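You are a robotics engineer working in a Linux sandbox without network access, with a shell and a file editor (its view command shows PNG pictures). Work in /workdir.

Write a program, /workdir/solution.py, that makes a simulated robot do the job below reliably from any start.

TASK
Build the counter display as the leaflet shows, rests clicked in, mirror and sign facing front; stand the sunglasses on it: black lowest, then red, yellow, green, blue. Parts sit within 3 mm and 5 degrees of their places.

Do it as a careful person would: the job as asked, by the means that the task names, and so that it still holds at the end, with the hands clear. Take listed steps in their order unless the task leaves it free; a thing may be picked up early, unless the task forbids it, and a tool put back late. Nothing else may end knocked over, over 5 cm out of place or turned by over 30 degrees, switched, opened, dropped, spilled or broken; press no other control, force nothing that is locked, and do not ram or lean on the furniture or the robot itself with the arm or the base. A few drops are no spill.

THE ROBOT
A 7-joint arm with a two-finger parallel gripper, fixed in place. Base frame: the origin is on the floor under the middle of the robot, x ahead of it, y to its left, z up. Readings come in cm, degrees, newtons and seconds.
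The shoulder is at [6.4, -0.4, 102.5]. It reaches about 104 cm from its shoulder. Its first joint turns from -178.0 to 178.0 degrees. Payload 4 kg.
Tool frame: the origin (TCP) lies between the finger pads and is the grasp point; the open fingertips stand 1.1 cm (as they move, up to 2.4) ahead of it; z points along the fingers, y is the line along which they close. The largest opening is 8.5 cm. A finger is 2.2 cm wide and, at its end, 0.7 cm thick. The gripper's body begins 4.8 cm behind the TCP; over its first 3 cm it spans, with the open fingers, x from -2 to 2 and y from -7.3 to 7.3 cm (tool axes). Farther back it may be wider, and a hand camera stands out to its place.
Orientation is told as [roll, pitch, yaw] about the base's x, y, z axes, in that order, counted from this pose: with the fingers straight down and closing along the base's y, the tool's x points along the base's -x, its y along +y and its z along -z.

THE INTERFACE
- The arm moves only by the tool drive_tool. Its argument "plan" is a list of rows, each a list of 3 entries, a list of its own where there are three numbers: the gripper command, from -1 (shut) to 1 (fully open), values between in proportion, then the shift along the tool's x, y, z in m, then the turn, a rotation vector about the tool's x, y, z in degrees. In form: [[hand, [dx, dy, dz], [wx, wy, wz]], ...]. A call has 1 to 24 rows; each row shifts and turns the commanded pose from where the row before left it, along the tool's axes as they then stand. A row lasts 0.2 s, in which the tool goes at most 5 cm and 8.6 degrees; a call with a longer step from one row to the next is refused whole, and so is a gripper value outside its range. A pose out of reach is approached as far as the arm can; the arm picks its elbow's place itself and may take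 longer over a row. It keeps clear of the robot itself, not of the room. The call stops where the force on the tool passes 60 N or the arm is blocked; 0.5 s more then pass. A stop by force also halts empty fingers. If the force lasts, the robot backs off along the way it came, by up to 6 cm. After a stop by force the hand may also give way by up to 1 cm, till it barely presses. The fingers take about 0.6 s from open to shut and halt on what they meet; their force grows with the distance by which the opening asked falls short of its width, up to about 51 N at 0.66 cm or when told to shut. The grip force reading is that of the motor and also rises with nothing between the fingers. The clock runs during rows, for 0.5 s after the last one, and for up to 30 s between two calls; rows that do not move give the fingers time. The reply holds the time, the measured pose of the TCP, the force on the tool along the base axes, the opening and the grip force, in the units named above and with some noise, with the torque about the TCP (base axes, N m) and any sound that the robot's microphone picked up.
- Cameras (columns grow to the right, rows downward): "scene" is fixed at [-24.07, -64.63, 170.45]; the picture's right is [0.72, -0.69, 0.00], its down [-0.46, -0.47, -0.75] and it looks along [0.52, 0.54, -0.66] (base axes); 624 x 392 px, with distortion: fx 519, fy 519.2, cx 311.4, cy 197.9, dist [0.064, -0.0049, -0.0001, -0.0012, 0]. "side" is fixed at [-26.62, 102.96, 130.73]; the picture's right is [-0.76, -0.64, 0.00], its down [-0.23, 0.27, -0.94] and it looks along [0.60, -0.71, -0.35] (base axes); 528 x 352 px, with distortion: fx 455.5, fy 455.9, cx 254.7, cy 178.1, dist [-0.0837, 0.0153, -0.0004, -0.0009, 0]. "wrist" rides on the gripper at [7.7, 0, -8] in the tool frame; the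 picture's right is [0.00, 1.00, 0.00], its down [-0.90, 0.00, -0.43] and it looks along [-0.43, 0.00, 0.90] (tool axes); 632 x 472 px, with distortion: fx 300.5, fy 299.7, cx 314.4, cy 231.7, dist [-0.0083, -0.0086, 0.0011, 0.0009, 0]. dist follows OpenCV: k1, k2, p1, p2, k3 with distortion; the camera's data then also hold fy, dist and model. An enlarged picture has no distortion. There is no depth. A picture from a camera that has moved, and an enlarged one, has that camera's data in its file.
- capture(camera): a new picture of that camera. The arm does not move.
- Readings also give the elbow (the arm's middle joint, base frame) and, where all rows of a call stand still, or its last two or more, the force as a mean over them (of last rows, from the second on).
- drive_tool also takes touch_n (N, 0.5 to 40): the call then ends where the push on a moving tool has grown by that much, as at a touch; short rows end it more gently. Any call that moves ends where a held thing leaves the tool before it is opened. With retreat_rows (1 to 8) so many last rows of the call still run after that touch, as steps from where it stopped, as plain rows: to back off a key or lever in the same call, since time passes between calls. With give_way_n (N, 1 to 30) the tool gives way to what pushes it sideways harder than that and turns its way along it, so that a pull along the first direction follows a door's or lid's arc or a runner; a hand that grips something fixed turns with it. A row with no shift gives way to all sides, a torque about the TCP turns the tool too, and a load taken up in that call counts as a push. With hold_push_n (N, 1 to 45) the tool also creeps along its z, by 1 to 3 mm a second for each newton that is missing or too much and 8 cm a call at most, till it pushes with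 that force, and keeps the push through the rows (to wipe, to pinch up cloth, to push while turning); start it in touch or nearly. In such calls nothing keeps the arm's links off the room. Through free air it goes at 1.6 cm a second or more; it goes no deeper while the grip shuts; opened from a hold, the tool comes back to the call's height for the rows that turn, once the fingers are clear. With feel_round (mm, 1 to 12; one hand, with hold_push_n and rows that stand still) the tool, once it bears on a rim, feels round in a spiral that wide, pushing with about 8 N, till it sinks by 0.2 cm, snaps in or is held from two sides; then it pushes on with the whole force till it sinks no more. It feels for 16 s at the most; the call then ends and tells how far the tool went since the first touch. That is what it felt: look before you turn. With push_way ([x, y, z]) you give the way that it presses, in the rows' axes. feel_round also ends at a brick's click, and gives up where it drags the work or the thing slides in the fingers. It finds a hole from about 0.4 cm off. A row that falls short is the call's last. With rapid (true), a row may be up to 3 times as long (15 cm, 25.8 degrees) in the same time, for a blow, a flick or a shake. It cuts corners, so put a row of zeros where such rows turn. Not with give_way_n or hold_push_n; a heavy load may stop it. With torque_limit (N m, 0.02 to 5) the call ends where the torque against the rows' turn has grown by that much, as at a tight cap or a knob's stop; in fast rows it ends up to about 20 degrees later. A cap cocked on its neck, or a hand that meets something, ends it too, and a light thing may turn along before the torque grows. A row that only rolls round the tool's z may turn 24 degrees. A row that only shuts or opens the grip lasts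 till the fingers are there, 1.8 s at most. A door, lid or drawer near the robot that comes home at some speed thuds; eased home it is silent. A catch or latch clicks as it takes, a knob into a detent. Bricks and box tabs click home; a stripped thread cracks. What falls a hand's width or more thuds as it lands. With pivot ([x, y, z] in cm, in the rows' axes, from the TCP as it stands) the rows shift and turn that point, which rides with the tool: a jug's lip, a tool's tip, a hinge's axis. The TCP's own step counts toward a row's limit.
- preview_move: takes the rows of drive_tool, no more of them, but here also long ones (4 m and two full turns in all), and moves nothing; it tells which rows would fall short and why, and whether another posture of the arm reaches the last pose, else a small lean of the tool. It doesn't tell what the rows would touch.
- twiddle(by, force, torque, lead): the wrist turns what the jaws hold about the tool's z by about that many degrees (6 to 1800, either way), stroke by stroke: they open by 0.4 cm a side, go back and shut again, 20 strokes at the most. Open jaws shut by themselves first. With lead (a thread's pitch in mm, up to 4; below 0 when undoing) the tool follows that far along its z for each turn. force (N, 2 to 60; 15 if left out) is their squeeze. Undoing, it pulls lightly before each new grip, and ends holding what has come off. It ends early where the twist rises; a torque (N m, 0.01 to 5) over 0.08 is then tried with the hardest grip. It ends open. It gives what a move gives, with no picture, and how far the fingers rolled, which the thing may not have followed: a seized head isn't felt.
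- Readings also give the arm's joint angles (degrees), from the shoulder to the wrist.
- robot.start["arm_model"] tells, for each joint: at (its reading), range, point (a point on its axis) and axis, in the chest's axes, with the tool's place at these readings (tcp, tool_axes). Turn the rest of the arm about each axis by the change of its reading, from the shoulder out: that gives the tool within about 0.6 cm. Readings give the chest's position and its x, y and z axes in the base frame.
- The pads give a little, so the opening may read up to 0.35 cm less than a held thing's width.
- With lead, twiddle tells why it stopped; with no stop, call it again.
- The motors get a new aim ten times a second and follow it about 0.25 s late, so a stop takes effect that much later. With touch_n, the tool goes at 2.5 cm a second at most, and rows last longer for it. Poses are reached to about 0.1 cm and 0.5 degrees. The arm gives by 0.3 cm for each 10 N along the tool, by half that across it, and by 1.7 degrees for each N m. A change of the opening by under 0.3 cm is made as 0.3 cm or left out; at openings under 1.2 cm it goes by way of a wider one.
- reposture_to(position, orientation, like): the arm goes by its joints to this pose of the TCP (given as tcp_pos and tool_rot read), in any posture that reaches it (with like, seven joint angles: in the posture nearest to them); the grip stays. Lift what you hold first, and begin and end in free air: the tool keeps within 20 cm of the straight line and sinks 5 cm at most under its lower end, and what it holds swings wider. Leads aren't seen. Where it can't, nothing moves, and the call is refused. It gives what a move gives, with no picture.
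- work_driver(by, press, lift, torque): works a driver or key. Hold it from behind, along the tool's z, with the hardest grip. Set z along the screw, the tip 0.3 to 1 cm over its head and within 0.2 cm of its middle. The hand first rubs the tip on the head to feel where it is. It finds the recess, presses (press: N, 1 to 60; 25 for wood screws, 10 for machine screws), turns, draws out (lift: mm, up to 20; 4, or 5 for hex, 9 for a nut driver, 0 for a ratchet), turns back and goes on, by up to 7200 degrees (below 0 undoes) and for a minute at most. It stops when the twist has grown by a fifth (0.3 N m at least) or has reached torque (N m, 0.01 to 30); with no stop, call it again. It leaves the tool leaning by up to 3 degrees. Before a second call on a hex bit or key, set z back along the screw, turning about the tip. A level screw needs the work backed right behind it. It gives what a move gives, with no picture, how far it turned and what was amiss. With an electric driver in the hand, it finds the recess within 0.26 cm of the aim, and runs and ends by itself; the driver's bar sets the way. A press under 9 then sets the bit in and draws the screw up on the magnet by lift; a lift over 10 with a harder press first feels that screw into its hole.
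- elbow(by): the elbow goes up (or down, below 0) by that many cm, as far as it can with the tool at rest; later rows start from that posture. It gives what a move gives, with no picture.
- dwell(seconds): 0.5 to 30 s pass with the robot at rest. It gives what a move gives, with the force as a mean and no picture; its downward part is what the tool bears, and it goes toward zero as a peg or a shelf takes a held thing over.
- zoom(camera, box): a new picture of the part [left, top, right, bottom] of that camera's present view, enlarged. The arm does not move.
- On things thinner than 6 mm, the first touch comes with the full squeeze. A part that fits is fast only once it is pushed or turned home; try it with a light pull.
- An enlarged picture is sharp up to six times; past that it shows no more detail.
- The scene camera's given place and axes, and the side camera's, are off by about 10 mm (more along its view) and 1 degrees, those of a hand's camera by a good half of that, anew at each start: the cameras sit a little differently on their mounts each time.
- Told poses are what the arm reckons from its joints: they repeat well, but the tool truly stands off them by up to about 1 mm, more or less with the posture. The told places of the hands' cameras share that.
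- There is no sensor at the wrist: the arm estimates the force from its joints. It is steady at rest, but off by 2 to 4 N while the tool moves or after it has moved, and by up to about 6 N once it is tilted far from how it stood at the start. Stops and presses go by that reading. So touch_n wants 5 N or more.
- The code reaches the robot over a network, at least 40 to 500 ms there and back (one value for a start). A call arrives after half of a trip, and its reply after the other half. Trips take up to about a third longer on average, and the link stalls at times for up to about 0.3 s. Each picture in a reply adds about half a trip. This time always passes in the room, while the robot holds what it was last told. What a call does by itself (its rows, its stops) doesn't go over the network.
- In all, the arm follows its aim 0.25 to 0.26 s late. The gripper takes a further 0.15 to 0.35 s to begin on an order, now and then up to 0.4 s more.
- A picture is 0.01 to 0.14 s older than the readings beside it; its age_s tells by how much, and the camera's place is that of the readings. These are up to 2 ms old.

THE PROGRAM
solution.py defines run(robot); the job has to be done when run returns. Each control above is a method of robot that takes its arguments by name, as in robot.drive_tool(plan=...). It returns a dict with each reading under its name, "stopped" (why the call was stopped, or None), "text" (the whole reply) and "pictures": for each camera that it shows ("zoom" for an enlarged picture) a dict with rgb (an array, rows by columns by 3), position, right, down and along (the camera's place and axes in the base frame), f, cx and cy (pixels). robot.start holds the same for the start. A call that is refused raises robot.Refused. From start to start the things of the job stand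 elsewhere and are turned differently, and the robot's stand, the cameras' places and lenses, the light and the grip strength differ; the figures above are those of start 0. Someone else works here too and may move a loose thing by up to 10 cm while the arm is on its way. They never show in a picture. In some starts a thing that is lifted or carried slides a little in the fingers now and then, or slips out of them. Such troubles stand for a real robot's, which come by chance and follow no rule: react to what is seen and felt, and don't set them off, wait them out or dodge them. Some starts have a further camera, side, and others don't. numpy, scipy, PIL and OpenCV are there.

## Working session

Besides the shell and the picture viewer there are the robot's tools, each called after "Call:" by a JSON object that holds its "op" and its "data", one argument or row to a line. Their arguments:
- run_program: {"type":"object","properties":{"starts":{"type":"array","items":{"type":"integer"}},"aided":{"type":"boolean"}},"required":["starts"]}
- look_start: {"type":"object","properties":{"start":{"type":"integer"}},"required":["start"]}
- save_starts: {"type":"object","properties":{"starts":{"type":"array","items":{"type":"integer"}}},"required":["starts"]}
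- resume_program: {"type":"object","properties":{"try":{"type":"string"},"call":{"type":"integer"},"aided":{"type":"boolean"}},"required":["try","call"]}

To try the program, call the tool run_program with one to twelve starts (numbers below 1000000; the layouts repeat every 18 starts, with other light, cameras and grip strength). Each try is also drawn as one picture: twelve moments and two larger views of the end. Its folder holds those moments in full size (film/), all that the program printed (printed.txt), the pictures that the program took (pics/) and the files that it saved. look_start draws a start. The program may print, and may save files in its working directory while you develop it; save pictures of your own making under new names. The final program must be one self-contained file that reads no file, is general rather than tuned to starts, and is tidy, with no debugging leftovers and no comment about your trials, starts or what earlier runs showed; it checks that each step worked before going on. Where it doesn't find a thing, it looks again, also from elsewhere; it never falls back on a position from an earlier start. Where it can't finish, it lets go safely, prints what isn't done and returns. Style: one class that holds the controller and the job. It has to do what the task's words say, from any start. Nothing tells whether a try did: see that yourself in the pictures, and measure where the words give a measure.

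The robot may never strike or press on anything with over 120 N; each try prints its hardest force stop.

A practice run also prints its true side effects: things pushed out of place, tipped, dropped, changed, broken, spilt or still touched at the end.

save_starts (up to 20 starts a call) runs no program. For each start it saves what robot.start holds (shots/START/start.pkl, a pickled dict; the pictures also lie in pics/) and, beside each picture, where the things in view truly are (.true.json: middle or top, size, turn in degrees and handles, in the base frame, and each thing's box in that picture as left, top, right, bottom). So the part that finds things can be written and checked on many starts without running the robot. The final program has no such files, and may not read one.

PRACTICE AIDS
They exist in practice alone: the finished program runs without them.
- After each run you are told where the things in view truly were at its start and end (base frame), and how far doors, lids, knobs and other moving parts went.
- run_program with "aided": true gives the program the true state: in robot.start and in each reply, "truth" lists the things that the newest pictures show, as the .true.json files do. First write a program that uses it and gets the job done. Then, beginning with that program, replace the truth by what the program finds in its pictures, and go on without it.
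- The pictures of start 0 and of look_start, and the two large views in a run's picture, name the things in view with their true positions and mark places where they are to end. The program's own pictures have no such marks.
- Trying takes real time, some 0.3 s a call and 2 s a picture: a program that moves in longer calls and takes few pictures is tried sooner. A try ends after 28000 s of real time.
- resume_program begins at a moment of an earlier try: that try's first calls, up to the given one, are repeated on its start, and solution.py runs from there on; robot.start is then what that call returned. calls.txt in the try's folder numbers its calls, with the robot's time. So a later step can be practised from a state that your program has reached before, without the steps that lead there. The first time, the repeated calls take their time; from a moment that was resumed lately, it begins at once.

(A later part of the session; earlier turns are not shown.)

```bash
cd /workdir && cat src/a_geo.py src/b_parts.py
```

```text
"""Builds the counter display and stands the sunglasses on it.

Lengths are in cm, angles in degrees, poses are 4x4 matrices. The frame of every part has x
toward the back of the display, y to the left and z up when the part is in its place.
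"""
import contextlib
import itertools
from types import SimpleNamespace as Record

import cv2
import numpy as np
from scipy.linalg import eigvalsh
from scipy.spatial import ConvexHull
from scipy.spatial.transform import Rotation


def altered(record, **values):
    return Record(**{**vars(record), **values})


# ---------------------------------------------------------------------------- geometry


def shift(x=0.0, y=0.0, z=0.0):
    pose = np.eye(4)
    pose[:3, 3] = x, y, z
    return pose


def spin(vector):
    """The pose that turns by a rotation vector given in radians."""
    pose = np.eye(4)
    pose[:3, :3] = cv2.Rodrigues(np.array(vector, float))[0]
    return pose


def turn(axis, degrees):
    return spin(np.eye(3)["xyz".index(axis)] * np.radians(degrees))


def about(point, motion):
    """The motion, carried out about a point instead of the origin."""
    return shift(*point) @ motion @ shift(*-np.array(point, float))


def inverse(pose):
    return np.linalg.inv(pose)


def apply(pose, points):
    return np.asarray(points, float) @ pose[:3, :3].T + pose[:3, 3]


def rotation_vector(pose):
    return Rotation.from_matrix(pose[:3, :3]).as_rotvec()


def levelled(pose):
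    return shift(*pose[:3, 3]) @ turn("z", np.degrees(np.arctan2(pose[1, 0], pose[0, 0])))


def difference(a, b):
    """Distance and angle between two poses."""
    angle = np.degrees(np.linalg.norm(rotation_vector(inverse(a) @ b)))
    return np.linalg.norm(a[:3, 3] - b[:3, 3]), angle


def boxes(*spans):
    """Boxes from (x0, x1, y0, y1, z0, z1), each as the matrix that maps the unit cube onto it."""
    result = np.tile(np.eye(4), (len(spans), 1, 1))
    for box, span in zip(result, spans):
        low, high = np.array(span[0::2], float), np.array(span[1::2], float)
        box[:3, :3] = np.diag(np.abs(high - low) / 2)
        box[:3, 3] = (high + low) / 2
    return result


def grown(solids, margin):
    result = solids.copy()
    result[:, :3, :3] *= 1 + margin / np.linalg.norm(solids[:, :3, :3], axis=1, keepdims=True)
    return result


def clearance(bodies, obstacles, limit=2.0):
    """For each set of boxes in bodies, its gap to the obstacles (negative inside), up to limit."""
    gaps = np.full(len(bodies), limit)
    centre, extent = bodies[..., :3, 3], np.abs(bodies[..., :3, :3]).sum(-1)
    middle, size = obstacles[:, :3, 3], np.abs(obstacles[:, :3, :3]).sum(-1)
    low, high = (centre - extent).min((0, 1)) - limit, (centre + extent).max((0, 1)) + limit
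    near = ((middle + size > low) & (middle - size < high)).all(1)
    obstacles, middle, size = obstacles[near], middle[near], size[near]
    apart = np.abs(centre[:, :, None] - middle) - extent[:, :, None] - size
    body, piece, other = np.nonzero((apart < limit).all(-1))
    if len(body):
        a, b = bodies[body, piece, :3].swapaxes(1, 2), obstacles[other, :3].swapaxes(1, 2)
        crossed = np.cross(a[:, :3, None], b[:, None, :3]).reshape(-1, 9, 3)
        axes = np.concatenate([a[:, :3], b[:, :3], crossed], 1)
        axes /= np.maximum(np.linalg.norm(axes, axis=2, keepdims=True), 1e-9)
        spans = np.abs(axes @ np.concatenate([a[:, :3], b[:, :3]], 1).swapaxes(1, 2)).sum(2)
        gap = np.abs((axes * (a[:, 3] - b[:, 3])[:, None]).sum(2)) - spans
        np.minimum.at(gaps, body, np.where(spans > 1e-3, gap, -np.inf).max(1))
    return gaps


def first_hit(starts, ends, solids, skin=0.03):
    """For straight lines, the share of each that lies before the first of the solid boxes."""
    half = np.linalg.norm(solids[:, :3, :3], axis=1)
    axes = solids[:, :3, :3] / half[:, None]
    origin = (np.atleast_2d(starts) - solids[:, None, :3, 3]) @ axes
    ray = (ends - starts) @ axes
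    ray[np.abs(ray) < 1e-9] = 1e-9
    half = np.maximum(half - skin, 1e-3)[:, None]
    first, second = (-half - origin) / ray, (half - origin) / ray
    enter, leave = np.minimum(first, second).max(2), np.maximum(first, second).min(2)
    return np.where((enter < leave) & (leave > 0), enter, np.inf).min(0, initial=np.inf)


def hidden(eye, points, solids, skin=0.03):
    return first_hit(eye, points, solids, skin) < 1


def beam(start, end, radius):
    """A box that joins two points."""
    way = end - start
    frame = shift(*start)
    frame[:3, :3] = Rotation.align_vectors([way], [(0, 0, 1)])[0].as_matrix()
    return frame @ boxes((-radius, radius, -radius, radius, -radius, np.linalg.norm(way) + radius))


# ---------------------------------------------------------------------------- the hand

DOWN = np.diag([-1.0, 1.0, -1.0, 1.0])


def tip_ahead(width):
    """How far the fingertips stand ahead of the TCP at this opening."""
    return np.sqrt(5.75 ** 2 - (width / 2 - 0.57) ** 2) - 3.32


def hand_boxes(width):
    """The hand at this opening, in the tool frame. The first four boxes are the fingers."""
    def link(start, end, radius, half_x):
        way = end - start
        length = np.linalg.norm(way)
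        return (shift(0, *start) @ turn("x", np.degrees(np.arctan2(way[1], way[0])))
                @ boxes((-half_x, half_x, -radius / 2, length + radius / 2, -radius, radius)))

    inner, tip = width / 2, tip_ahead(width)
    pivot = np.array([inner + 0.75, tip - 4.45])
    outer = pivot + (1.8, -0.65)
    swing = 0.8 * (1 - width / 8.5) - 0.13
    knuckle = np.array([3.06 + 3.18 * np.cos(swing), -8.37 + 3.18 * np.sin(swing)])
    finger = boxes((-1.1, 1.1, inner, inner + 0.7, tip - 3.75, tip),
                   (-1.1, 1.1, inner + 0.7, inner + 1.3, tip - 4.4, tip - 0.65))
    links = np.concatenate([link(pivot + (0.2, 0.7), outer, 0.55, 1.4),
                            link(outer, knuckle, 0.55, 1.2),
                            link(knuckle, np.array([3.06, -8.37]), 0.65, 1.2),
                            link(pivot, np.array([1.32, -7.77]), 0.55, 1.95)])
    body = boxes((-2, 2, -4.2, 4.2, -10.2, -4.8), (-3.75, 3.75, -3.75, 3.75, -14, -8.3),
                 (-5.4, -3.1, -1.5, 1.5, -12.2, -8.3), (3, 7.6, -4.8, 4.8, -16.4, -14.1),
                 (-4.6, 4.6, -4.6, 4.6, -36, -14), (3.7, 9.7, -1.4, 1.4, -11.7, -8.3))
    other = turn("z", 180)
    return np.concatenate([finger, other @ finger, links, other @ links, body])


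def attitude(pose):
    """Splits a tool orientation into its lean from the vertical and its turn about it."""
    axis = np.cross([0, 0, -1], pose[:3, 2])
    angle = np.arccos(np.clip(-pose[2, 2], -1, 1))
    lean = axis * angle / max(np.linalg.norm(axis), 1e-9)
    upright = spin(-lean) @ pose @ DOWN
    return lean, np.degrees(np.arctan2(upright[1, 0], upright[0, 0]))


def glide(start, end, shares, extra_turn=0):
    """Poses on the way between two poses; extra_turn adds whole turns about the vertical."""
    (lean, heading), (new_lean, new_heading) = attitude(start), attitude(end)
    swing = (new_heading - heading + 180) % 360 - 180 + 360 * extra_turn
    return [shift(*(start[:3, 3] + (end[:3, 3] - start[:3, 3]) * share))
            @ spin(lean + (new_lean - lean) * share) @ turn("z", heading + swing * share) @ DOWN
            for share in shares]


# ---------------------------------------------------------------------------- the kit

STEP_RUN, STEP_RISE = 4.8, 2.8
BASE_HEIGHT = 1.6
GLASSES_ORDER = ("black", "red", "yellow", "green", "blue")

# Ranges of brightness, redness and yellowness (see tones), counted from those of the tray.
TINTS = {"wood": [(-1.3, 0.7, -0.06, 0.12, -0.13, 0.35)],
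         "teak": [(-1.3, 0.5, 0.04, 0.3, -0.2, 0.5)],
         "white": [(-0.8, 1.5, -0.1, 0.1, -0.55, -0.12)], "bright white": [(-0.1, 1.5, -0.1, 0.1, -0.55, -0.1)],
         "white and teal": [(-1.5, 1.5, -2, 0.1, -0.7, -0.12)], "teal": [(-2.5, 1, -3, -0.11, -0.9, -0.1)],
         "black": [(-4, -0.15, -0.14, 0.12, -0.55, -0.15), (-4, -1.15, -0.14, 0.12, -0.55, 0.05)],
         "red": [(-2, 1, 0.3, 4, -0.7, 0.3)], "yellow": [(-1.5, 1, -1.5, -0.1, 0.45, 4)],
         "green": [(-2, 1, -4, -0.25, -0.35, 0.42)], "blue": [(-2, 1, -0.6, 0.25, -4, -0.52)]}


def chain(points):
    points = np.array(points, float)
    return np.stack([points[:-1], points[1:]], 1)


def rectangle(x0, x1, y0, y1, z):
    return chain([(x0, y0, z), (x1, y0, z), (x1, y1, z), (x0, y1, z), (x0, y0, z)])


def box_edges(x0, x1, y0, y1, z0, z1):
    uprights = [((x, y, z0), (x, y, z1)) for x in (x0, x1) for y in (y0, y1)]
    return np.concatenate([rectangle(x0, x1, y0, y1, z0), rectangle(x0, x1, y0, y1, z1), uprights])


def plate_edges(outline, axis, half):
    """The edges of a plate with this outline, whose thickness runs along the given axis."""
    faces = [np.insert(np.array(outline, float), axis, depth, axis=1) for depth in (-half, half)]
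    return np.concatenate([chain(face) for face in faces] + [np.stack(faces, 1)])


def mirrored(outline):
    """A closed outline from its half at positive y."""
    return outline + [(-y, z) for y, z in outline[::-1]] + outline[:1]


def centre_of(shape):
    return np.average(shape.solids[:, :3, 3], 0, np.abs(np.linalg.det(shape.solids)))


def model(tint, solids, edges, body=None, pivot=None, spine=None):
    """A shape. Its edges have its tint; its body may look different. Turned over about its pivot,
    it looks much the same; its most striking line runs through the spine along y."""
    shape = Record(solids=boxes(*solids), edges=np.concatenate(edges), tint=TINTS[tint], body=TINTS[body or tint])
    return altered(shape, pivot=pivot or centre_of(shape), spine=spine or centre_of(shape))


def base_model():
    rim = [np.array([((-13.9, y, z), (13.9, y, z)), ((x, -8.9, z), (x, 8.9, z))])
           for x, y in ((-14.5, -9.5), (14.5, 9.5)) for z in (0, -BASE_HEIGHT)]
    slots = [rectangle(-8.66, 11.66, y - 0.44, y + 0.44, 0) for y in (-8.2, 8.2)]
    slots.append(rectangle(-13.69, -13.11, -7.18, 7.18, 0))
    return model("black", [(-14.5, 14.5, -9.5, 9.5, -BASE_HEIGHT, 0)], rim + slots)


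def side_model():
    outline, solids = [(-9.4, 0), (-9.4, 1.1), (-13, 1.1)], [(-9.4, 10.6, -0.3, 0.3, 0, 1.2)]
    for step in range(5):
        x, z = -13 + STEP_RUN * step, 2.7 + STEP_RISE * step
        outline += [(x, z), (x + 1.6, z), (x + 1.6, z + 0.85), (x + 1.72, z + 0.97),
                    (x + 3.08, z + 0.97), (x + 3.2, z + 0.85), (x + 3.2, z), (x + STEP_RUN, z)]
        solids += [(x, 13, -0.3, 0.3, 1.1, z), (x + 1.6, x + 3.2, -0.3, 0.3, z - 0.1, z + 0.85)]
    outline += [(11, 18.6), (11.82, 18.6), (11.82, 16.2), (12.18, 16.2), (12.18, 18.6),
                (13, 18.6), (13, 1.1), (10.6, 1.1), (10.6, 0), (-9.4, 0)]
    solids.append((11, 13, -0.3, 0.3, 1.1, 18.6))
    return model("white", solids, [plate_edges(outline, 1, 0.3)], "bright white")


def shelf_model():
    board, lip = (-1.5, 1.5, -9.5, 9.5, 0, 0.9), (-1.5, -1.24, -7, 7, 0.9, 1.5)
    holes = [rectangle(-0.83, 0.83, y - 0.35, y + 0.35, z) for y in (-8.2, 8.2) for z in (0, 0.9)]
    holes.append(rectangle(-0.6, 0.4, -0.45, 0.45, 0.9))
    return model("teak", [board, lip], [box_edges(*board), rectangle(*lip[:4], 1.5)] + holes)


def rest_model():
    pieces = [(0.7, 1, -1.4, 1.4, 0, 4.2), (-1, 0.7, -0.6, 0.6, 0, 1.9),
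              (-0.48, 0.48, -0.4, 0.4, -0.7, 0)]
    rounding = np.tile((0.018, -0.018), 3)
    return model("black", pieces, [box_edges(*piece + rounding) for piece in pieces], pivot=(0.85, 0, 2.1))


def sign_model():
    plate = (-0.15, 0.15, -7, 7, 0, 3.4)
    return model("white and teal", [plate], [box_edges(*plate)])


def mirror_model():
    outline = mirrored([(7.82, 0), (7.82, 1.4), (8.58, 1.4), (8.58, 0), (9.5, 0), (9.5, 10.2),
                        (9.27, 10.77), (8.7, 11)])
    return model("black", [(-0.15, 0.15, -9.5, 9.5, 0, 11)], [plate_edges(outline, 0, 0.15)])


def glasses_model():
    outline = np.array(mirrored([
        (0, 3.5), (0.62, 3.35), (0.9, 2.2), (1.33, 0.85), (1.85, 0.26), (2.7, 0.03), (4.2, 0),
        (5.45, 0.2), (6.0, 0.62), (6.3, 1.55), (6.45, 3.45), (6.8, 3.45), (6.8, 4.25),
        (6.4, 4.25), (6.1, 4.6), (5.1, 4.8), (3.3, 4.82), (1.5, 4.77), (0.9, 4.6), (0.65, 4.2),
        (0, 4.2)]))
    frame = plate_edges(outline, 0, 0.2)
    frame[..., 0] += 0.0135 * frame[..., 1] ** 2 - 0.35
    lenses = [(-0.5, -0.15, 1.1 * s, 3.8 * s, 0.2, 4.7) for s in (-1, 1)]
    lenses += [(-0.2, 0.15, 3.8 * s, 6.1 * s, 0.4, 4.6) for s in (-1, 1)]
    temples = [plate_edges([(x, y), (x + 0.22, y), (tip + 0.22, -0.37 * y), (tip, -0.37 * y), (x, y)], 2, 0.32)
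               + (0, 0, 3.88) for x, y, tip in ((0.5, 6.7, 0.42), (0.58, -6.7, 0.76))]
    return model("black", lenses + [(0.52, 0.9, -6.6, 6.6, 3.58, 4.18)], [frame] + temples, spine=(0.2, 0, 4.1))


def tray_model():
    """The tray that the kit comes on, with its holders; the origin is under the base."""
    holders = [(-13.2, 12, y - 1.1, y + 1.1, 0, 1.15) for y in (-13.7, 13.7)]
    holders += [(13.4, 15.6, 20, 36, 0, 1.0), (13.4, 15.6, -39, -18, 0, 2.2)]
    sockets = []
    for x in range(-15, 10, 6):
        holders += [(x - 1.4, x + 1.4, -39.5, -36.5, 0, 0.9),
                    (x + 1.03, x + 1.3, -26.6, -23.8, 0, 4.2),
                    (x - 0.7, x + 1.03, -25.75, -24.65, 0, 1.8),
                    (x - 1.0, x - 0.75, -31.2, -19.2, 0, 0.6)]
        sockets.append(rectangle(x - 0.55, x + 0.55, -38.48, -37.52, 0.9))
    pieces = holders + [(-17.5, 16.5, -40.4, 40.4, -0.9, 0)]
    return model("wood", pieces, [box_edges(*piece) for piece in pieces] + sockets)


def moved(shape, pose):
    """The shape as seen from a frame in which it has this pose."""
    return Record(solids=pose @ shape.solids, edges=apply(pose, shape.edges), tint=shape.tint)


BASE_SEAT = shift(0, 0, BASE_HEIGHT)
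BASE, TRAY = moved(base_model(), BASE_SEAT), tray_model()

# The table, the leaflet that leans behind the tray, and the neighbouring work, in the tray's frame.
SURROUNDINGS = np.concatenate([
    boxes((-20.5, 40, -50, 50, -10, -0.9), (-21, 40, 45, 120, -10, 12), (-40, 40, -120, -52, -10, 30)),
    shift(17.1) @ turn("y", 14.6) @ boxes((0, 3, -5, 90, -1, 30))])


def stances_of(shape):
    """The poses in which a shape lies steadily on a level top, its centre over the origin."""
    points, centre, poses = shape.edges.reshape(-1, 3), centre_of(shape), []
    for *normal, offset in ConvexHull(points).equations:
        pose = spin(Rotation.align_vectors([(0, 0, -1)], [normal])[0].as_rotvec()) @ shift(*-centre)
        height = -offset - centre @ normal
        x, y, z = apply(pose, points).T
        foot = cv2.convexHull(np.float32([x, y]).T[z < 0.02 - height])
        steady = cv2.pointPolygonTest(foot, (0, 0), True) > 0.12 * height
        if steady and all(pose[2, :3] @ other[2, :3] < 0.97 for other in poses):
            poses.append(shift(0, 0, height) @ pose)
    return poses


def grips(closing, width, point, depth, leans, cost=0.0, spread=1.6, stance=np.eye(4)):
    """Grips that close along an axis of the part, as it lies in a stance. The fingers come opened
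    wider by spread, lean about that axis, end at some depth past the point, and open by play to
    let go."""
    choices = []
    for lean, heading in itertools.product(leans, (0, 180) if closing == "y" else (90, 270)):
        frame = inverse(stance) @ shift(*point) @ turn(closing, lean) @ turn("z", heading) @ DOWN
        pose = frame @ shift(0, 0, depth - tip_ahead(width))
        choices.append(Record(width=width, spread=spread, play=min(spread, 0.85), cost=cost + abs(lean) / 12,
                              final=True, sink=0, contact=apply(frame, (0, 0, depth / 2)), pose=pose))
    return choices


def changed(choices, **values):
    return [altered(grip, **values) for grip in choices]


def interim(choices):
    """Marks grips as fit for shifting a part on the tray, and hardly for setting it in."""
    return changed(choices, final=False)


def corner(lean):
    """How far the lower corner of a leaning fingertip stands below its middle."""
    return 1.1 * abs(np.sin(np.radians(lean)))


def across(shape, stance, places, leans):
    """Grips from above across a long part that lies in a stance."""
    x, _, z = apply(stance, shape.edges.reshape(-1, 3)).T
    tips = max(z.max() - 1.6, min(z.max() / 5, 0.15))
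    low, high = x[z > tips].min(), x[z > tips].max()
    return [grip for y, lean in itertools.product(places, leans) for spread, cost in ((1.6, 0), (0.7, 3))
            for grip in grips("x", high - low, ((low + high) / 2, y, tips + corner(lean)), 0, [lean],
                              cost + y ** 2 / 12, spread, stance)]


def endwise(width, point, leans, cost, spread=2):
    """Grips on a part's front and back from either end; their leans count from the level upward."""
    x, y, z = point
    return [grip for side in (-1, 1) for grip in grips("x", width, (x, -side * z, y), 1.5, np.multiply(side, leans),
                                                       cost, spread, turn("x", 90 * side))]


def watched(choices, ends):
    """Makes those grips dearer in which the hand's camera sees neither of the part's ends."""
    for grip in choices:
        x, _, z = apply(inverse(grip.pose), ends).T
        bearing = np.degrees(np.arctan2(7.7 - x, z + 8))
        grip.cost += 0 if ((bearing > -8) & (bearing < 29)).any() else 4
    return choices


def side_grips(_):
    """By its faces or, where it has fallen flat, by its back edge and a step, its post or a tab."""
    faces = [grip for grip in grips("y", 0.6, (3.8, 0, 11.1), 3, (0, -10, -20), spread=2) if grip.pose[0, 0] < 0]
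    spots = ((9.6, 12.6, 6.8, (0, 15, 28), 0), (12, 17, 2, (0, 15, 28), 4), (3.8, 12.3, 1.6, [0], 8), (-1, 9.5, 1.6, [0], 9))
    edges = [grip for x, z, width, leans, cost in spots for lean in leans for face in (-1, 1)
             for grip in grips("x", width, (x, -face * z, corner(lean) - 0.2), 0, [face * lean],
                               cost, 1.0, turn("x", 90 * face))]
    return faces + interim(edges)


def shelf_grips(shape):
    board = across(shape, np.eye(4), (0, -2.5, 2.5, -5, 5, -8.2, 8.2), range(-40, 41, 10))
    others = [grip for y in (0, -2.5, 2.5, -5, 5) for lean in (0, -10, 10)
              for grip in grips("x", 0.26, (-1.37, y, 0.98 + corner(lean)), 0, [lean], 7 + abs(y) / 2)]
    for stance in stances_of(shape):
        if stance[2, 2] < 0.5:
            others += across(shape, stance, (0, -5, 5), (0, -20, 20))
    others += endwise(3.0, (0, 9.5, 0.85), (0, 20, 40), 3, 1.6)
    return watched(board + interim(others), [(0, -8.2, 0.9), (0, 8.2, 0.9)])


def rest_grips(_):
    block = [grip for lean, z in ((0, 0.85), (-10, 0.95), (-20, 1.08), (-32, 1.25), (-45, 1.25),
                                  (-58, 1.0), (-72, 0.95), (-90, 0.95))
             for grip in grips("y", 1.2, (0.3 - 1.1 * np.cos(np.radians(lean)), 0, z), 0, [lean])]
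    edges = grips("y", 2.8, (0.85, 0, 2.3), 0.9, (0, -20, 20, 35, 45, 55, 70, 90), 3)
    edges += [grip for lean in (35, 45, 55, 65, 78, 90, 105, 120) for z in (0.7, 1.4, 2.1, 2.8)
              for spread, cost in ((1.6, 5), (0.8, 8))
              for grip in grips("y", 2.8, (0.1 + 1.1 * abs(np.cos(np.radians(lean))), 0, z), 0, [lean], cost, spread)]
    faces = grips("x", 0.3, (0.85, 0, 3.4), 0.6, (0, -30, 30, -45, 45, -60, 60, -90, 90), 5)
    return block[:8] + interim(block[8:] + edges + faces)


def plate_grips(half, height, places):
    return watched([grip for y in places
                    for grip in grips("x", 0.3, (0, y, height), 1.5, range(-48, 49, 12), abs(y) / 4, 2)],
                   [(0, -half, height), (0, half, height)])


def sign_grips(shape):
    """By its top edge or, where it has fallen, by an end or by its thin edges. For those the
    fingertips sink till they touch the ground."""
    lying = [grip for stance in stances_of(shape) for grip in across(shape, stance, (0, -4, 4), range(-30, 31, 10))]
    ends = endwise(0.3, (0, 6.9, 3.4), (40, 50, 60), 3)
    return plate_grips(7, 3.4, (0, -2.5, 2.5, -5, 5)) + interim(changed(lying, sink=0.35) + ends)


def mirror_grips(_):
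    """By its top edge or, where it has fallen, by an end."""
    ends = [grip for z in (4, 6.5, 9) for grip in endwise(0.3, (0, 9.5, z), (0, 20, 40), 3)]
    return plate_grips(9.5, 11, (0, -3, 3, -5.5, 5.5, -7.8, 7.8)) + interim(ends)


def glasses_grips(shape):
    """Across the frame and the folded temples or, where there is little room, on the rim alone."""
    choices = changed([grip for y in (-3.6, 3.6) for grip in grips("x", 1.3, (0.25, y, 4.8), 2.1, (0, -10, 10))],
                      play=1.6)
    choices += [grip for y in (-3.0, 3.0)
                for grip in grips("x", 0.4, (-0.23, y, 4.8), 0.55, [0], 8, stance=about((-0.23, y, 0), turn("z", 1.4 * y)))]
    lying = [grip for stance in stances_of(shape) for grip in across(shape, stance, (-3.6, 3.6), (0, -15, 15, -30, 30))]
    return choices + interim(lying + endwise(1.05, (0.28, 6.3, 4.3), (25, 35, 45), 3))


def varied(choices, shape, random, count=1500):
    """Grips for tight places: like some of the given ones, but leaning otherwise, shifted along the
    part and less wide open."""
    def gaps(grip, opening, pieces):
        return clearance((grip.pose @ hand_boxes(opening))[pieces, None], shape.solids)

    result = []
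    for grip in random.choice(choices, count):
        lean, aside, back = random.uniform((-20, -0.8, 0), (20, 0.8, 0.6))
        pose = about(grip.contact, spin(np.radians(lean) * grip.pose[:3, 1])) @ grip.pose @ shift(aside, 0, -back)
        grip = altered(grip, pose=pose, spread=0.7, play=0.7, cost=grip.cost + 4, final=False)
        if gaps(grip, grip.width + 0.5, slice(None)).min() > 0 and gaps(grip, grip.width - 0.8, [0, 2]).max() < -0.2:
            result.append(grip)
    return result


def kind(shape, grips_of, entry, caught, lift, homes=(), play=0, nose=0, sure=0.15,
         pick_tilts=(0,), place_tilts=(0,), slack=(0.05, 0.05, 0.03, 0.2, 0.2, 0.3)):
    """What there is to know of one kind of part.

    entry, caught: the heights over its seat at which it meets the seat, and is safely in it.
    lift: how far it is drawn up from where it was taken.
    homes: its places in the tray's holders.
    play: how far it tilts in its holder; nose: the height of the point that enters its seat first.
    sure: how well its edges of every direction have to show in a picture, compared with their mean.
    pick_tilts, place_tilts: the tilts toward the robot at which it may be taken and set in.
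    slack: how far it can move in its seat.
    """
    return Record(**locals(), grips=grips_of(shape), stances=stances_of(shape))


ROW = range(-15, 10, 6)
KINDS = {
    "side": kind(side_model(), side_grips, entry=1.1, caught=0.8, lift=2.0,
                 homes=[shift(-0.2, y, 0.1) for y in (13.7, -13.7)], slack=(0.1, 0.05, 0.03, 0.7, 0.1, 0.2)),
    "shelf": kind(shelf_model(), shelf_grips, entry=1.0, caught=0.75, lift=1.6, sure=0.58),
    "rest": kind(rest_model(), rest_grips, entry=0.7, caught=0.38, lift=1.6, sure=0.58,
                 homes=[shift(x, -38, 0.9) for x in ROW]),
    "sign": kind(sign_model(), sign_grips, entry=1.1, caught=0.85, lift=1.8, homes=[shift(14.5, 28, 0.1)],
                 play=3, pick_tilts=(0, 3, 6, 9, 12), slack=(0.05, 0.15, 0.03, 0.2, 2, 0.3)),
    "mirror": kind(mirror_model(), mirror_grips, entry=3.8, caught=0.9, lift=2.8, homes=[shift(14.5, -28.5, 0.1)],
                   play=2, nose=1.4, pick_tilts=(0, 2, 4), place_tilts=(0, 2, 4, 6, 8, 10, 13, 15, 17, 19),
                   slack=(0.05, 0.1, 0.03, 0.2, 1, 0.3)),
    "glasses": kind(glasses_model(), glasses_grips, entry=1.9, caught=0.4, lift=2.6, play=6,
                    homes=[shift(x - 0.3, -25.2, 0) @ turn("y", 4) for x in ROW], pick_tilts=(2, 6),
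                    place_tilts=(3, 5, 7), slack=(0.15, 0.3, 0.05, 0.5, 3, 1.5))}

# Places at the tray's front from which a lying part's end reaches past the table's edge.
LEDGES = [shift(-16.2, y, 0) @ turn("z", 90 + slant) for y in (24, 33) for slant in (-40, -20, 20, 40)]

# The places to fill, in the leaflet's order.
PLACES = ([("side", 0), ("side", 1)] + [(name, step) for name in ("shelf", "rest") for step in range(5)]
          + [("sign", 0), ("mirror", 0)] + [("glasses", step) for step in range(5)])
```

```bash
cd /workdir && cat src/c_vis.py
```

```text
# ---------------------------------------------------------------------------- vision

CELL = 0.25
COARSE = 4
CORNERS = np.array(list(itertools.product((-1, 1), (-1, 1), (-1, 1), [1])))
INNER = np.array(list(itertools.product((-0.6, 0, 0.6), repeat=3)))
RIMS = np.linspace(*box_edges(-1, 1, -1, 1, -1, 1).swapaxes(0, 1), 9).reshape(-1, 3)


def camera_pose(picture):
    axes = np.array([picture["right"], picture["down"], picture["along"]]).T
    pose = shift(*picture["position"])
    pose[:3, :3] = Rotation.from_matrix(axes).as_matrix()
    return pose


def make_view(picture, camera, robot):
    """A pinhole picture, ready for measuring, with the boxes of the robot that may be in it."""
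    told = camera_pose(picture)
    smooth = cv2.GaussianBlur(picture["rgb"].astype(np.float32), (0, 0), 0.8)
    lines = cv2.blur(smooth, (1, 5))
    grain = np.median(np.linalg.norm(lines[:, 2:] - lines[:, :-2], axis=2)) / 2
    return Record(rgb=picture["rgb"], smooth=smooth, grain=grain, told=told, pose=told @ camera.mount,
                  f=picture["f"], centre=np.array([picture["cx"], picture["cy"]]), robot=robot, camera=camera,
                  heed=np.ones(smooth.shape[:2], np.float32))


def tones(rgb):
    """Brightness, redness and yellowness as logarithms. Shadows hardly change the last two, and
    highlights on wood hardly change the redness."""
    red, green, blue = np.moveaxis(np.log(rgb + 6), -1, 0)
    return np.stack([(red + green + blue) / 3, red - 1.5 * green + 0.5 * blue, green - blue], -1)


def likeness(rgb, tint, wood):
    """How well colours match a tint, from 0 to 1."""
    relative = tones(rgb) - wood
    inside = [np.minimum(relative - span[0::2], span[1::2] - relative) / (0.3, 0.04, 0.1) for span in tint]
    return np.clip(np.min(inside, -1).max(0) + 0.5, 0, 1)


def project(view, points):
    """Pixels and depths of points."""
    local = (points - view.pose[:3, 3]) @ view.pose[:3, :3]
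    depth = np.maximum(local[..., 2], 0.1)
    return local[..., :2] / depth[..., None] * view.f + view.centre, depth


def in_picture(view, pixels, border=3):
    size = np.array(view.rgb.shape[1::-1])
    return ((pixels > border) & (pixels < size - 1 - border)).all(-1)


def sample(image, pixels):
    return cv2.remap(image, pixels.astype(np.float32), None, cv2.INTER_LINEAR,
                     borderMode=cv2.BORDER_REPLICATE)


def visible(view, points, solids):
    pixels, depth = project(view, points)
    seen = in_picture(view, pixels) & (depth > 3)
    seen[seen] = ~hidden(view.pose[:3, 3], points[seen], np.concatenate([solids, view.robot]))
    return seen


def edge_samples(view, shape, pose, solids, spacing=6):
    """Points on the visible edges of a shape, in its frame, with their edges' directions."""
    ends, depth = project(view, apply(pose, shape.edges))
    length = np.linalg.norm(ends[:, 1] - ends[:, 0], axis=1)
    counts = np.where((length > 5) & (depth > 1).any(1), np.clip(length / spacing, 1, 250), 0)
    counts = counts.astype(int)
    edge = np.repeat(np.arange(len(counts)), counts)
    share = (np.arange(len(edge)) - np.repeat(np.cumsum(counts) - counts, counts) + 0.5)
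    way = shape.edges[edge, 1] - shape.edges[edge, 0]
    points = shape.edges[edge, 0] + way * (share / counts[edge])[:, None]
    seen = visible(view, apply(pose, points), solids)
    return points[seen], way[seen] / np.linalg.norm(way[seen], axis=1, keepdims=True)


def unexplained(view, things, solids):
    """The view, with little heed paid to the edges that belong to these things."""
    heed = view.heed.copy()
    for thing in things:
        points = edge_samples(view, thing.shape, thing.pose, solids, 3)[0]
        for pixel, depth in zip(*project(view, apply(thing.pose, points))):
            cv2.circle(heed, pixel.round().astype(int).tolist(), int(0.08 * view.f / depth + 1.5), 0.05, -1)
    return altered(view, heed=heed)


def edge_candidates(view, shape, pose, solids, reach):
    """For points on a shape's edges, the picture's edges within reach that border on its tint."""
    points, ways = edge_samples(view, shape, pose, solids)
    if not len(points):
        return None
    pixels, depth = project(view, apply(pose, points))
    along = project(view, apply(pose, points + 0.01 * ways))[0] - pixels
    along /= np.maximum(np.linalg.norm(along, axis=1, keepdims=True), 1e-9)
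    across = along[:, ::-1] * (-1, 1)
    span = int(np.clip(reach * view.f / np.median(depth), 3, 70)) + 3
    steps = np.arange(-span, span + 1)
    line = pixels[:, None] + steps[:, None] * across[:, None]
    profile = sum(sample(view.smooth, line + offset * along[:, None])
                  for offset in (-2.4, -1.2, 0, 1.2, 2.4)) / 5
    slope = np.linalg.norm(profile[:, 3:-1] - profile[:, 1:-3], axis=2) / 2
    before, here, after = slope[:, :-2], slope[:, 1:-1], slope[:, 2:]
    contrast = (here - 2 * view.grain) / (profile[:, 3:-3].mean(2) + 25)
    peak = (here > before) & (here >= after) & (contrast > 0.008)
    offsets = steps[3:-3] + 0.5 * (before - after) / np.minimum(before - 2 * here + after, -1e-9)
    strength = np.where(peak, np.clip(contrast / 0.08, 0.05, 1) ** 0.7, 0) * sample(view.heed, line[:, 3:-3])
    if view.camera.wood is not None:
        match = likeness(profile, shape.tint, view.camera.wood)
        left, right = np.maximum(match[:, :-6], match[:, 1:-5]), np.maximum(match[:, 5:-1], match[:, 6:])
        eye, aside = view.pose[:3, 3], across @ view.pose[:3, :2].T * (2 * depth / view.f)[:, None]
        body = [hidden(eye, 2 * (apply(pose, points) + way) - eye, pose @ shape.solids, 0)[:, None]
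                for way in (-aside, aside)]
        outline = np.where(body[0], left * (1 - 0.75 * right), right * (1 - 0.75 * left))
        strength *= 0.04 + 0.96 * np.where(body[0] == body[1], np.maximum(left, right), outline)
    return Record(view=view, points=points, pixels=pixels, across=across, strength=strength,
                  offsets=np.where(peak, offsets, 0), scale=depth / view.f)


def edge_pull(found, pose, blur):
    """Normal equations for a small move of the shape (first six) and of the camera (last six),
    and for each edge point how well an edge of the picture bears it out."""
    view = found.view
    world = apply(pose, found.points)
    pixels, depth = project(view, world)
    miss = found.offsets - ((pixels - found.pixels) * found.across).sum(1)[:, None]
    sigma = np.maximum(blur / found.scale, 0.9)[:, None]
    share = found.strength * np.exp(-0.5 * (miss / sigma) ** 2)
    share /= share.sum(1, keepdims=True) + 0.12
    weight = share.sum(1)
    normal = np.c_[found.across, -((pixels - view.centre) * found.across).sum(1) / view.f]
    own = normal @ view.pose[:3, :3].T @ pose[:3, :3]
    local = (world - view.pose[:3, 3]) @ view.pose[:3, :3]
    slopes = np.c_[own, np.cross(found.points, own), -normal, -np.cross(local, normal)]
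    trust = 0.15 / (0.05 ** 2 + found.scale ** 2 + blur ** 2)
    pull = (share * miss).sum(1) * depth / view.f
    return slopes.T @ (slopes * (weight * trust)[:, None]), slopes.T @ (pull * trust), weight, own


def twist(vector):
    return shift(*vector[:3]) @ spin(vector[3:])


def untwist(pose):
    return np.r_[pose[:3, 3], rotation_vector(pose)]


def stiffness(play, frame=np.eye(4)):
    """The information matrix of a guess that may be off by so many cm and degrees, along and
    about the axes of a frame that is given in the guess's own."""
    back = inverse(frame)
    change = np.kron(np.eye(2), back[:3, :3])
    change[:3, 3:] = np.cross(back[:3, 3], back[:3, :3].T).T
    return change.T @ np.diag(1 / np.r_[play[:3], np.radians(play[3:])] ** 2) @ change


def level_stiffness(play, shape, pose):
    """The same, with the play counted along level axes through the middle of the shape."""
    middle = apply(pose, shape.edges.reshape(-1, 3)).mean(0)
    return stiffness(play, inverse(pose) @ shift(*middle))


def gather(views, shapes, pose, solids, reach):
    solids = np.concatenate([solids] + [pose @ shape.solids for shape in shapes])
    found = [edge_candidates(view, shape, pose, solids, reach) for view in views for shape in shapes]
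    return [item for item in found if item]


def fit(views, shapes, guess, prior, solids, reach=0.4):
    """The pose near the guess at which the shapes' edges lie on those of the pictures, with the
    share of visible edge that was found and the number of visible edge points."""
    pose = guess
    for distance in (reach, min(reach, max(reach / 2.5, 0.2)), 0.1):
        found = gather(views, shapes, pose, solids, distance)
        if not found:
            return Record(pose=guess, support=0.0, weakest=0.0, count=0)
        for blur in np.geomspace(distance / 2, distance / 5, 6):
            pulls = [edge_pull(item, pose, blur) for item in found]
            information = prior + sum(pull[0][:6, :6] for pull in pulls)
            push = sum(pull[1][:6] for pull in pulls) - prior @ untwist(inverse(guess) @ pose)
            pose = pose @ twist(np.linalg.solve(information, push))
    weights, normals = (np.concatenate([pull[index] for pull in pulls]) for index in (2, 3))
    normals /= np.linalg.norm(normals, axis=1, keepdims=True)
    weakest = eigvalsh(normals.T * weights @ normals + 2 * weights.mean() * np.eye(3),
                       normals.T @ normals + 2 * np.eye(3))[0]
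    return Record(pose=pose, support=weights.mean(), weakest=weakest, count=len(weights))


def best_of(finds):
    return max(finds, key=lambda found: found.support + found.weakest)


def evidence(found):
    """Ranks fits that show different edges of a shape: each edge point counts for or against."""
    return (found.support + found.weakest / 2 - 0.4) * found.count


def hunt(views, shape, pose, prior, solids, tries=30):
    """The best of many fits that begin anywhere within the prior's play round a pose."""
    draws = np.random.default_rng(0).multivariate_normal(np.zeros(6), np.linalg.inv(prior), tries)
    return best_of(fit(views, [shape], pose @ twist(draw), prior, solids, 0.8) for draw in draws)


def calibrate(views, shapes, guess, solids, mount, reaches, rise):
    """Finds the camera's true seat on the hand, and the pose of level shapes whose height is
    known to within rise, from several views."""
    pose, pulls = guess, []
    prior = np.diag(1 / np.r_[5, 5, rise, np.radians([0.01, 0.01, 5]), [0.4] * 3, np.radians([0.6] * 3)] ** 2)
    for distance in reaches:
        for view in views:
            view.pose = view.told @ mount
        found = gather(views, shapes, pose, solids, distance)
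        for blur in np.geomspace(distance / 2, distance / 5, 6):
            pulls = [edge_pull(item, pose, blur) for item in found]
            offset = np.r_[untwist(inverse(guess) @ pose), untwist(mount)]
            step = np.linalg.solve(prior + sum(pull[0] for pull in pulls),
                                   sum(pull[1] for pull in pulls) - prior @ offset)
            pose, mount = pose @ twist(step[:6]), mount @ twist(step[6:])
            for view in views:
                view.pose = view.told @ mount
    return pose, mount, np.concatenate([pull[2] for pull in pulls] + [[0]]).mean()


def on_plane(view, pixels, height):
    """Where the rays through these pixels meet the level plane at this height."""
    rays = np.c_[(pixels - view.centre) / view.f, np.ones(len(pixels))] @ view.pose[:3, :3].T
    eye = view.pose[:3, 3]
    return eye + rays * ((height - eye[2]) / np.minimum(rays[:, 2], -0.05))[:, None]


def uncovered(view, solids):
    """A mask of the pixels that neither the solids nor the robot cover."""
    free = np.ones(view.rgb.shape[:2], np.uint8)
    for corners in np.concatenate([solids, view.robot])[:, :3] @ CORNERS.T:
        outline, distance = project(view, corners.T)
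        if distance.min() > 1:
            cv2.fillConvexPoly(free, cv2.convexHull(outline.round().astype(np.int32)), 0)
    return free


def base_guesses(view):
    """Poses of the dark, colourless rectangles in a view that have the base's proportions."""
    bright, _, yellow = np.moveaxis(tones(cv2.GaussianBlur(view.smooth, (0, 0), 1.5)), -1, 0)
    free = cv2.erode(uncovered(view, view.robot), np.ones((9, 9), np.uint8))
    eye, guesses = view.pose[:3, 3], []
    for darker, paler in itertools.product((0.35, 0.6, 0.85, 1.1), (0.12, 0.25)):
        mask = (bright < np.percentile(bright, 70) - darker) & (yellow < np.percentile(yellow, 90) - paler)
        mask = cv2.morphologyEx(mask * free, cv2.MORPH_OPEN, np.ones((9, 9), np.uint8))
        for contour in cv2.findContours(mask, cv2.RETR_EXTERNAL, cv2.CHAIN_APPROX_NONE)[0]:
            pixels = contour[:, 0].astype(float)
            if cv2.contourArea(contour) < 3000 or not in_picture(view, pixels).all():
                continue
            flat = on_plane(view, pixels, eye[2] - 50)[:, :2].astype(np.float32)
            middle, size, angle = cv2.minAreaRect(flat)
            if not 1.35 < max(size) / min(size) < 1.75 or cv2.contourArea(flat) < 0.8 * np.prod(size):
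                continue
            angle = (angle + (90 if size[0] < size[1] else 0) + 90) % 180 - 90
            centre = eye + (np.r_[middle, eye[2] - 50] - eye) * np.sqrt(29 * 19 / np.prod(size))
            guesses.append(shift(*centre) @ turn("z", angle) @ inverse(BASE_SEAT))
    return guesses


def plan_view(views, frame, height, tint, solids):
    """A map of how well the level plane at this height in the frame matches the tint, leaving out
    what the solids hide or cover. Gives the map, the weights and the place of each cell."""
    cells = np.stack(np.meshgrid(np.arange(-24, 22, CELL), np.arange(-50, 50, CELL), [height],
                                 indexing="ij"), -1)[:, :, 0]
    total, weight = np.zeros((2,) + cells.shape[:2], np.float32)
    for view in views:
        pixels, depth = project(view, apply(frame, cells))
        seen = sample(uncovered(view, solids), pixels) * in_picture(view, pixels) * (view.f / depth) ** 2
        total += seen * likeness(sample(view.smooth, pixels), tint, view.camera.wood)
        weight += seen
    return total / np.maximum(weight, 1e-6), weight > 0, cells


def flat_guesses(views, frame, shape, stance, solids, limit):
    """Poses at which a part that lies on the frame's floor in this stance would fill a patch of its tint."""
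    corners = (stance @ shape.solids)[:, :3] @ CORNERS.T
    match, seen, cells = plan_view(views, frame, 0.55 * corners[:, 2].max(), shape.body, solids)
    match = np.where(seen, match, 0.25).astype(np.float32)
    radius = np.linalg.norm(corners[:, :2], axis=1).max()
    half = int(radius / CELL) + 4
    best, angles = np.zeros_like(match), np.zeros_like(match)
    for angle in np.linspace(0, 360, 4 * int(2.5 * radius + 2), endpoint=False):
        inside = np.zeros((2 * half + 1,) * 2, np.uint8)
        for box in turn("z", angle)[:2, :3] @ corners:
            outline = (16 * (box.T[:, ::-1] / CELL + half)).astype(np.int32)
            cv2.fillConvexPoly(inside, cv2.convexHull(outline), 1, shift=4)
        ring = cv2.dilate(inside, np.ones((5, 5), np.uint8)) - inside
        score = cv2.filter2D(match, -1, inside / inside.sum() - 0.6 * ring / ring.sum())
        angles[score > best] = angle
        best = np.maximum(best, score)
    best[(np.abs(cells[..., 0] + 1.5) > 18.5) | (np.abs(cells[..., 1]) > 43)] = 0
    top = (best == cv2.dilate(best, np.ones((9, 9), np.uint8))) & (best > 0.3)
    peaks = sorted(zip(*np.nonzero(top)), key=lambda cell: -best[cell])[:limit]
    return [frame @ shift(*cells[cell][:2], 0) @ turn("z", angles[cell] + flip) @ stance
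            for cell in peaks for flip in (0, 180)]


def colours_at(view, points):
    return sample(view.smooth, project(view, points)[0][None])[0] if len(points) else np.zeros((0, 3))


def tint_at(view, points, tint):
    return likeness(colours_at(view, points), tint, view.camera.wood)


def agreement(view, pans, things, solids_without):
    """For each small turn of the camera, how well the things show their tints where they should."""
    scores = np.zeros(len(pans))
    for thing in things:
        points = np.concatenate([apply(thing.pose @ box, RIMS) for box in grown(thing.shape.solids, -0.3)])
        points = points[visible(view, points, solids_without(thing))]
        if len(points) > 20:
            local = apply(inverse(view.pose), points)
            turned = apply(view.pose, (local @ np.array(pans)[:, :3, :3]).reshape(-1, 3))
            pixels = project(view, turned)[0].reshape(len(pans), -1, 2)
            scores += likeness(sample(view.smooth, pixels), thing.shape.tint, view.camera.wood).mean(1)
    return scores


def surplus(view, tint, solids, breadth):
    """For a coarse grid of pixels: how much better they match the tint than their surroundings of
    this breadth and the known solid behind them do, and the depth of that solid."""
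    match = likeness(view.smooth[::COARSE, ::COARSE], tint, view.camera.wood)
    pixels = COARSE * np.indices(match.shape).reshape(2, -1).T[:, ::-1]
    ends = apply(view.pose, np.c_[(pixels - view.centre) / view.f, np.ones(len(pixels))])
    depths = np.array([first_hit(view.pose[:3, 3], ends, solid[None]) for solid in [*solids, *view.robot]])
    owner, depth = depths.argmin(0).reshape(match.shape), depths.min(0).reshape(match.shape)
    span = int(breadth * view.f / np.median(depth[np.isfinite(depth)]) / COARSE)
    broad = cv2.morphologyEx(match, cv2.MORPH_OPEN, np.ones((span, span), np.uint8))
    gain = np.zeros_like(match)
    for index in np.unique(owner[np.isfinite(depth)]):
        own = (owner == index) & np.isfinite(depth)
        gain[own] = match[own] - np.maximum(broad[own], max(match[own].mean(), 0.5))
    return np.dstack([gain, np.minimum(depth, 1e3)]).astype(np.float32)


def skin_of(shape, count, random):
    """Points spread evenly over a shape's faces, with the faces' normals."""
    faces = [(box, axis, side) for box in shape.solids for axis in range(3) for side in (-1, 1)]
    areas = np.array([abs(np.linalg.det(box)) / np.linalg.norm(box[:3, axis]) for box, axis, _ in faces])
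    points, normals = [], []
    for index in np.searchsorted(np.cumsum(areas) / areas.sum(), (np.arange(count) + 0.5) / count):
        box, axis, side = faces[index]
        points.append(apply(box, np.insert(random.uniform(-1, 1, 2), axis, side)))
        normals.append(side * box[:3, axis] / np.linalg.norm(box[:3, axis]))
    return np.array(points), np.array(normals)


def loose_guesses(views, frame, shape, solids):
    """Poses, at any height and slant, at which a shape would best cover a patch of its tint that
    the known solids don't account for. Random first guesses are improved by random steps."""
    def gains(view, known, points):
        pixels, depth = project(view, points)
        gain, behind = np.moveaxis(sample(known, pixels / COARSE), -1, 0)
        return gain * (depth < behind + 0.3) * in_picture(view, pixels)

    def scores(poses):
        axes = poses[:, :3, :3].swapaxes(1, 2)
        points, facing, total = skin @ axes + poses[:, None, :3, 3], normals @ axes, 0
        for view, known in zip(views, maps):
            rays = view.pose[:3, 3] - points
            area = np.maximum((rays * facing).sum(-1), 0) / np.linalg.norm(rays, axis=-1)
            total += (area * gains(view, known, points)).sum(1)
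        return total

    def placed(places, turns):
        poses = np.tile(np.eye(4), (len(places), 1, 1))
        poses[:, :3, 3], poses[:, :3, :3] = places, Rotation.from_rotvec(turns).as_matrix()
        return poses

    random = np.random.default_rng(0)
    skin, normals = skin_of(shape, 120, random)
    breadth = max(6, np.median(np.ptp(skin, axis=0)))
    maps = [surplus(view, shape.body, solids, breadth) for view in views]
    if len(shape.body) > len(shape.tint):
        for view, known in zip(views, maps):
            known[..., 0] += 3 * np.maximum(surplus(view, shape.tint, solids, breadth)[..., 0], 0)
    middle = (skin.min(0) + skin.max(0)) / 2
    skin -= middle
    spots = apply(frame, random.uniform((-20, -44, 0), (18, 44, 22), (1000, 400, 3)))
    merit = sum(gains(view, known, spots) for view, known in zip(views, maps))
    spots = spots.reshape(-1, 3)[np.argsort(-merit.ravel())[:500]].repeat(16, 0)
    poses = placed(spots, Rotation.random(len(spots), 0).as_rotvec())
    arms = np.sqrt(skin.var(0).sum() - skin.var(0))
    for size, kept in zip(np.geomspace(1.0, 0.1, 24), np.geomspace(80, 12, 24).astype(int)):
        poses = poses[np.argsort(-scores(poses))[:kept]]
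        steps = random.normal(0, size, (kept * 30, 6)) * (random.random((kept * 30, 6)) < 0.5)
        steps[::30] = 0
        trials = poses.repeat(30, 0) @ placed(steps[:, :3], steps[:, 3:] / arms)
        poses = trials[30 * np.arange(kept) + scores(trials).reshape(kept, 30).argmax(1)]
    distinct = []
    for pose in poses[np.argsort(-scores(poses))]:
        if all(max(np.divide(difference(pose, other), (1, 20))) > 1 for other in distinct):
            distinct.append(pose)
    return [pose @ shift(*-middle) for pose in distinct[:4]]


def flipped(shape, pose):
    """A pose, and those in which the shape is turned over about one of its axes."""
    return [pose] + [pose @ about(shape.pivot, turn(axis, 180)) for axis in "zyx"]


def filling(views, shape, pose, solids):
    """How well the pictures show the shape's tint where its body would be."""
    points = np.concatenate([apply(pose @ box, INNER) for box in shape.solids])
    bulk = np.repeat(np.abs(np.linalg.det(shape.solids)), len(INNER))
    total = weight = 0.0
    for view in views:
        seen = visible(view, points, solids)
        total += tint_at(view, points[seen], shape.body) @ bulk[seen]
        weight += bulk[seen].sum()
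    return total / max(weight, 1e-9)
```

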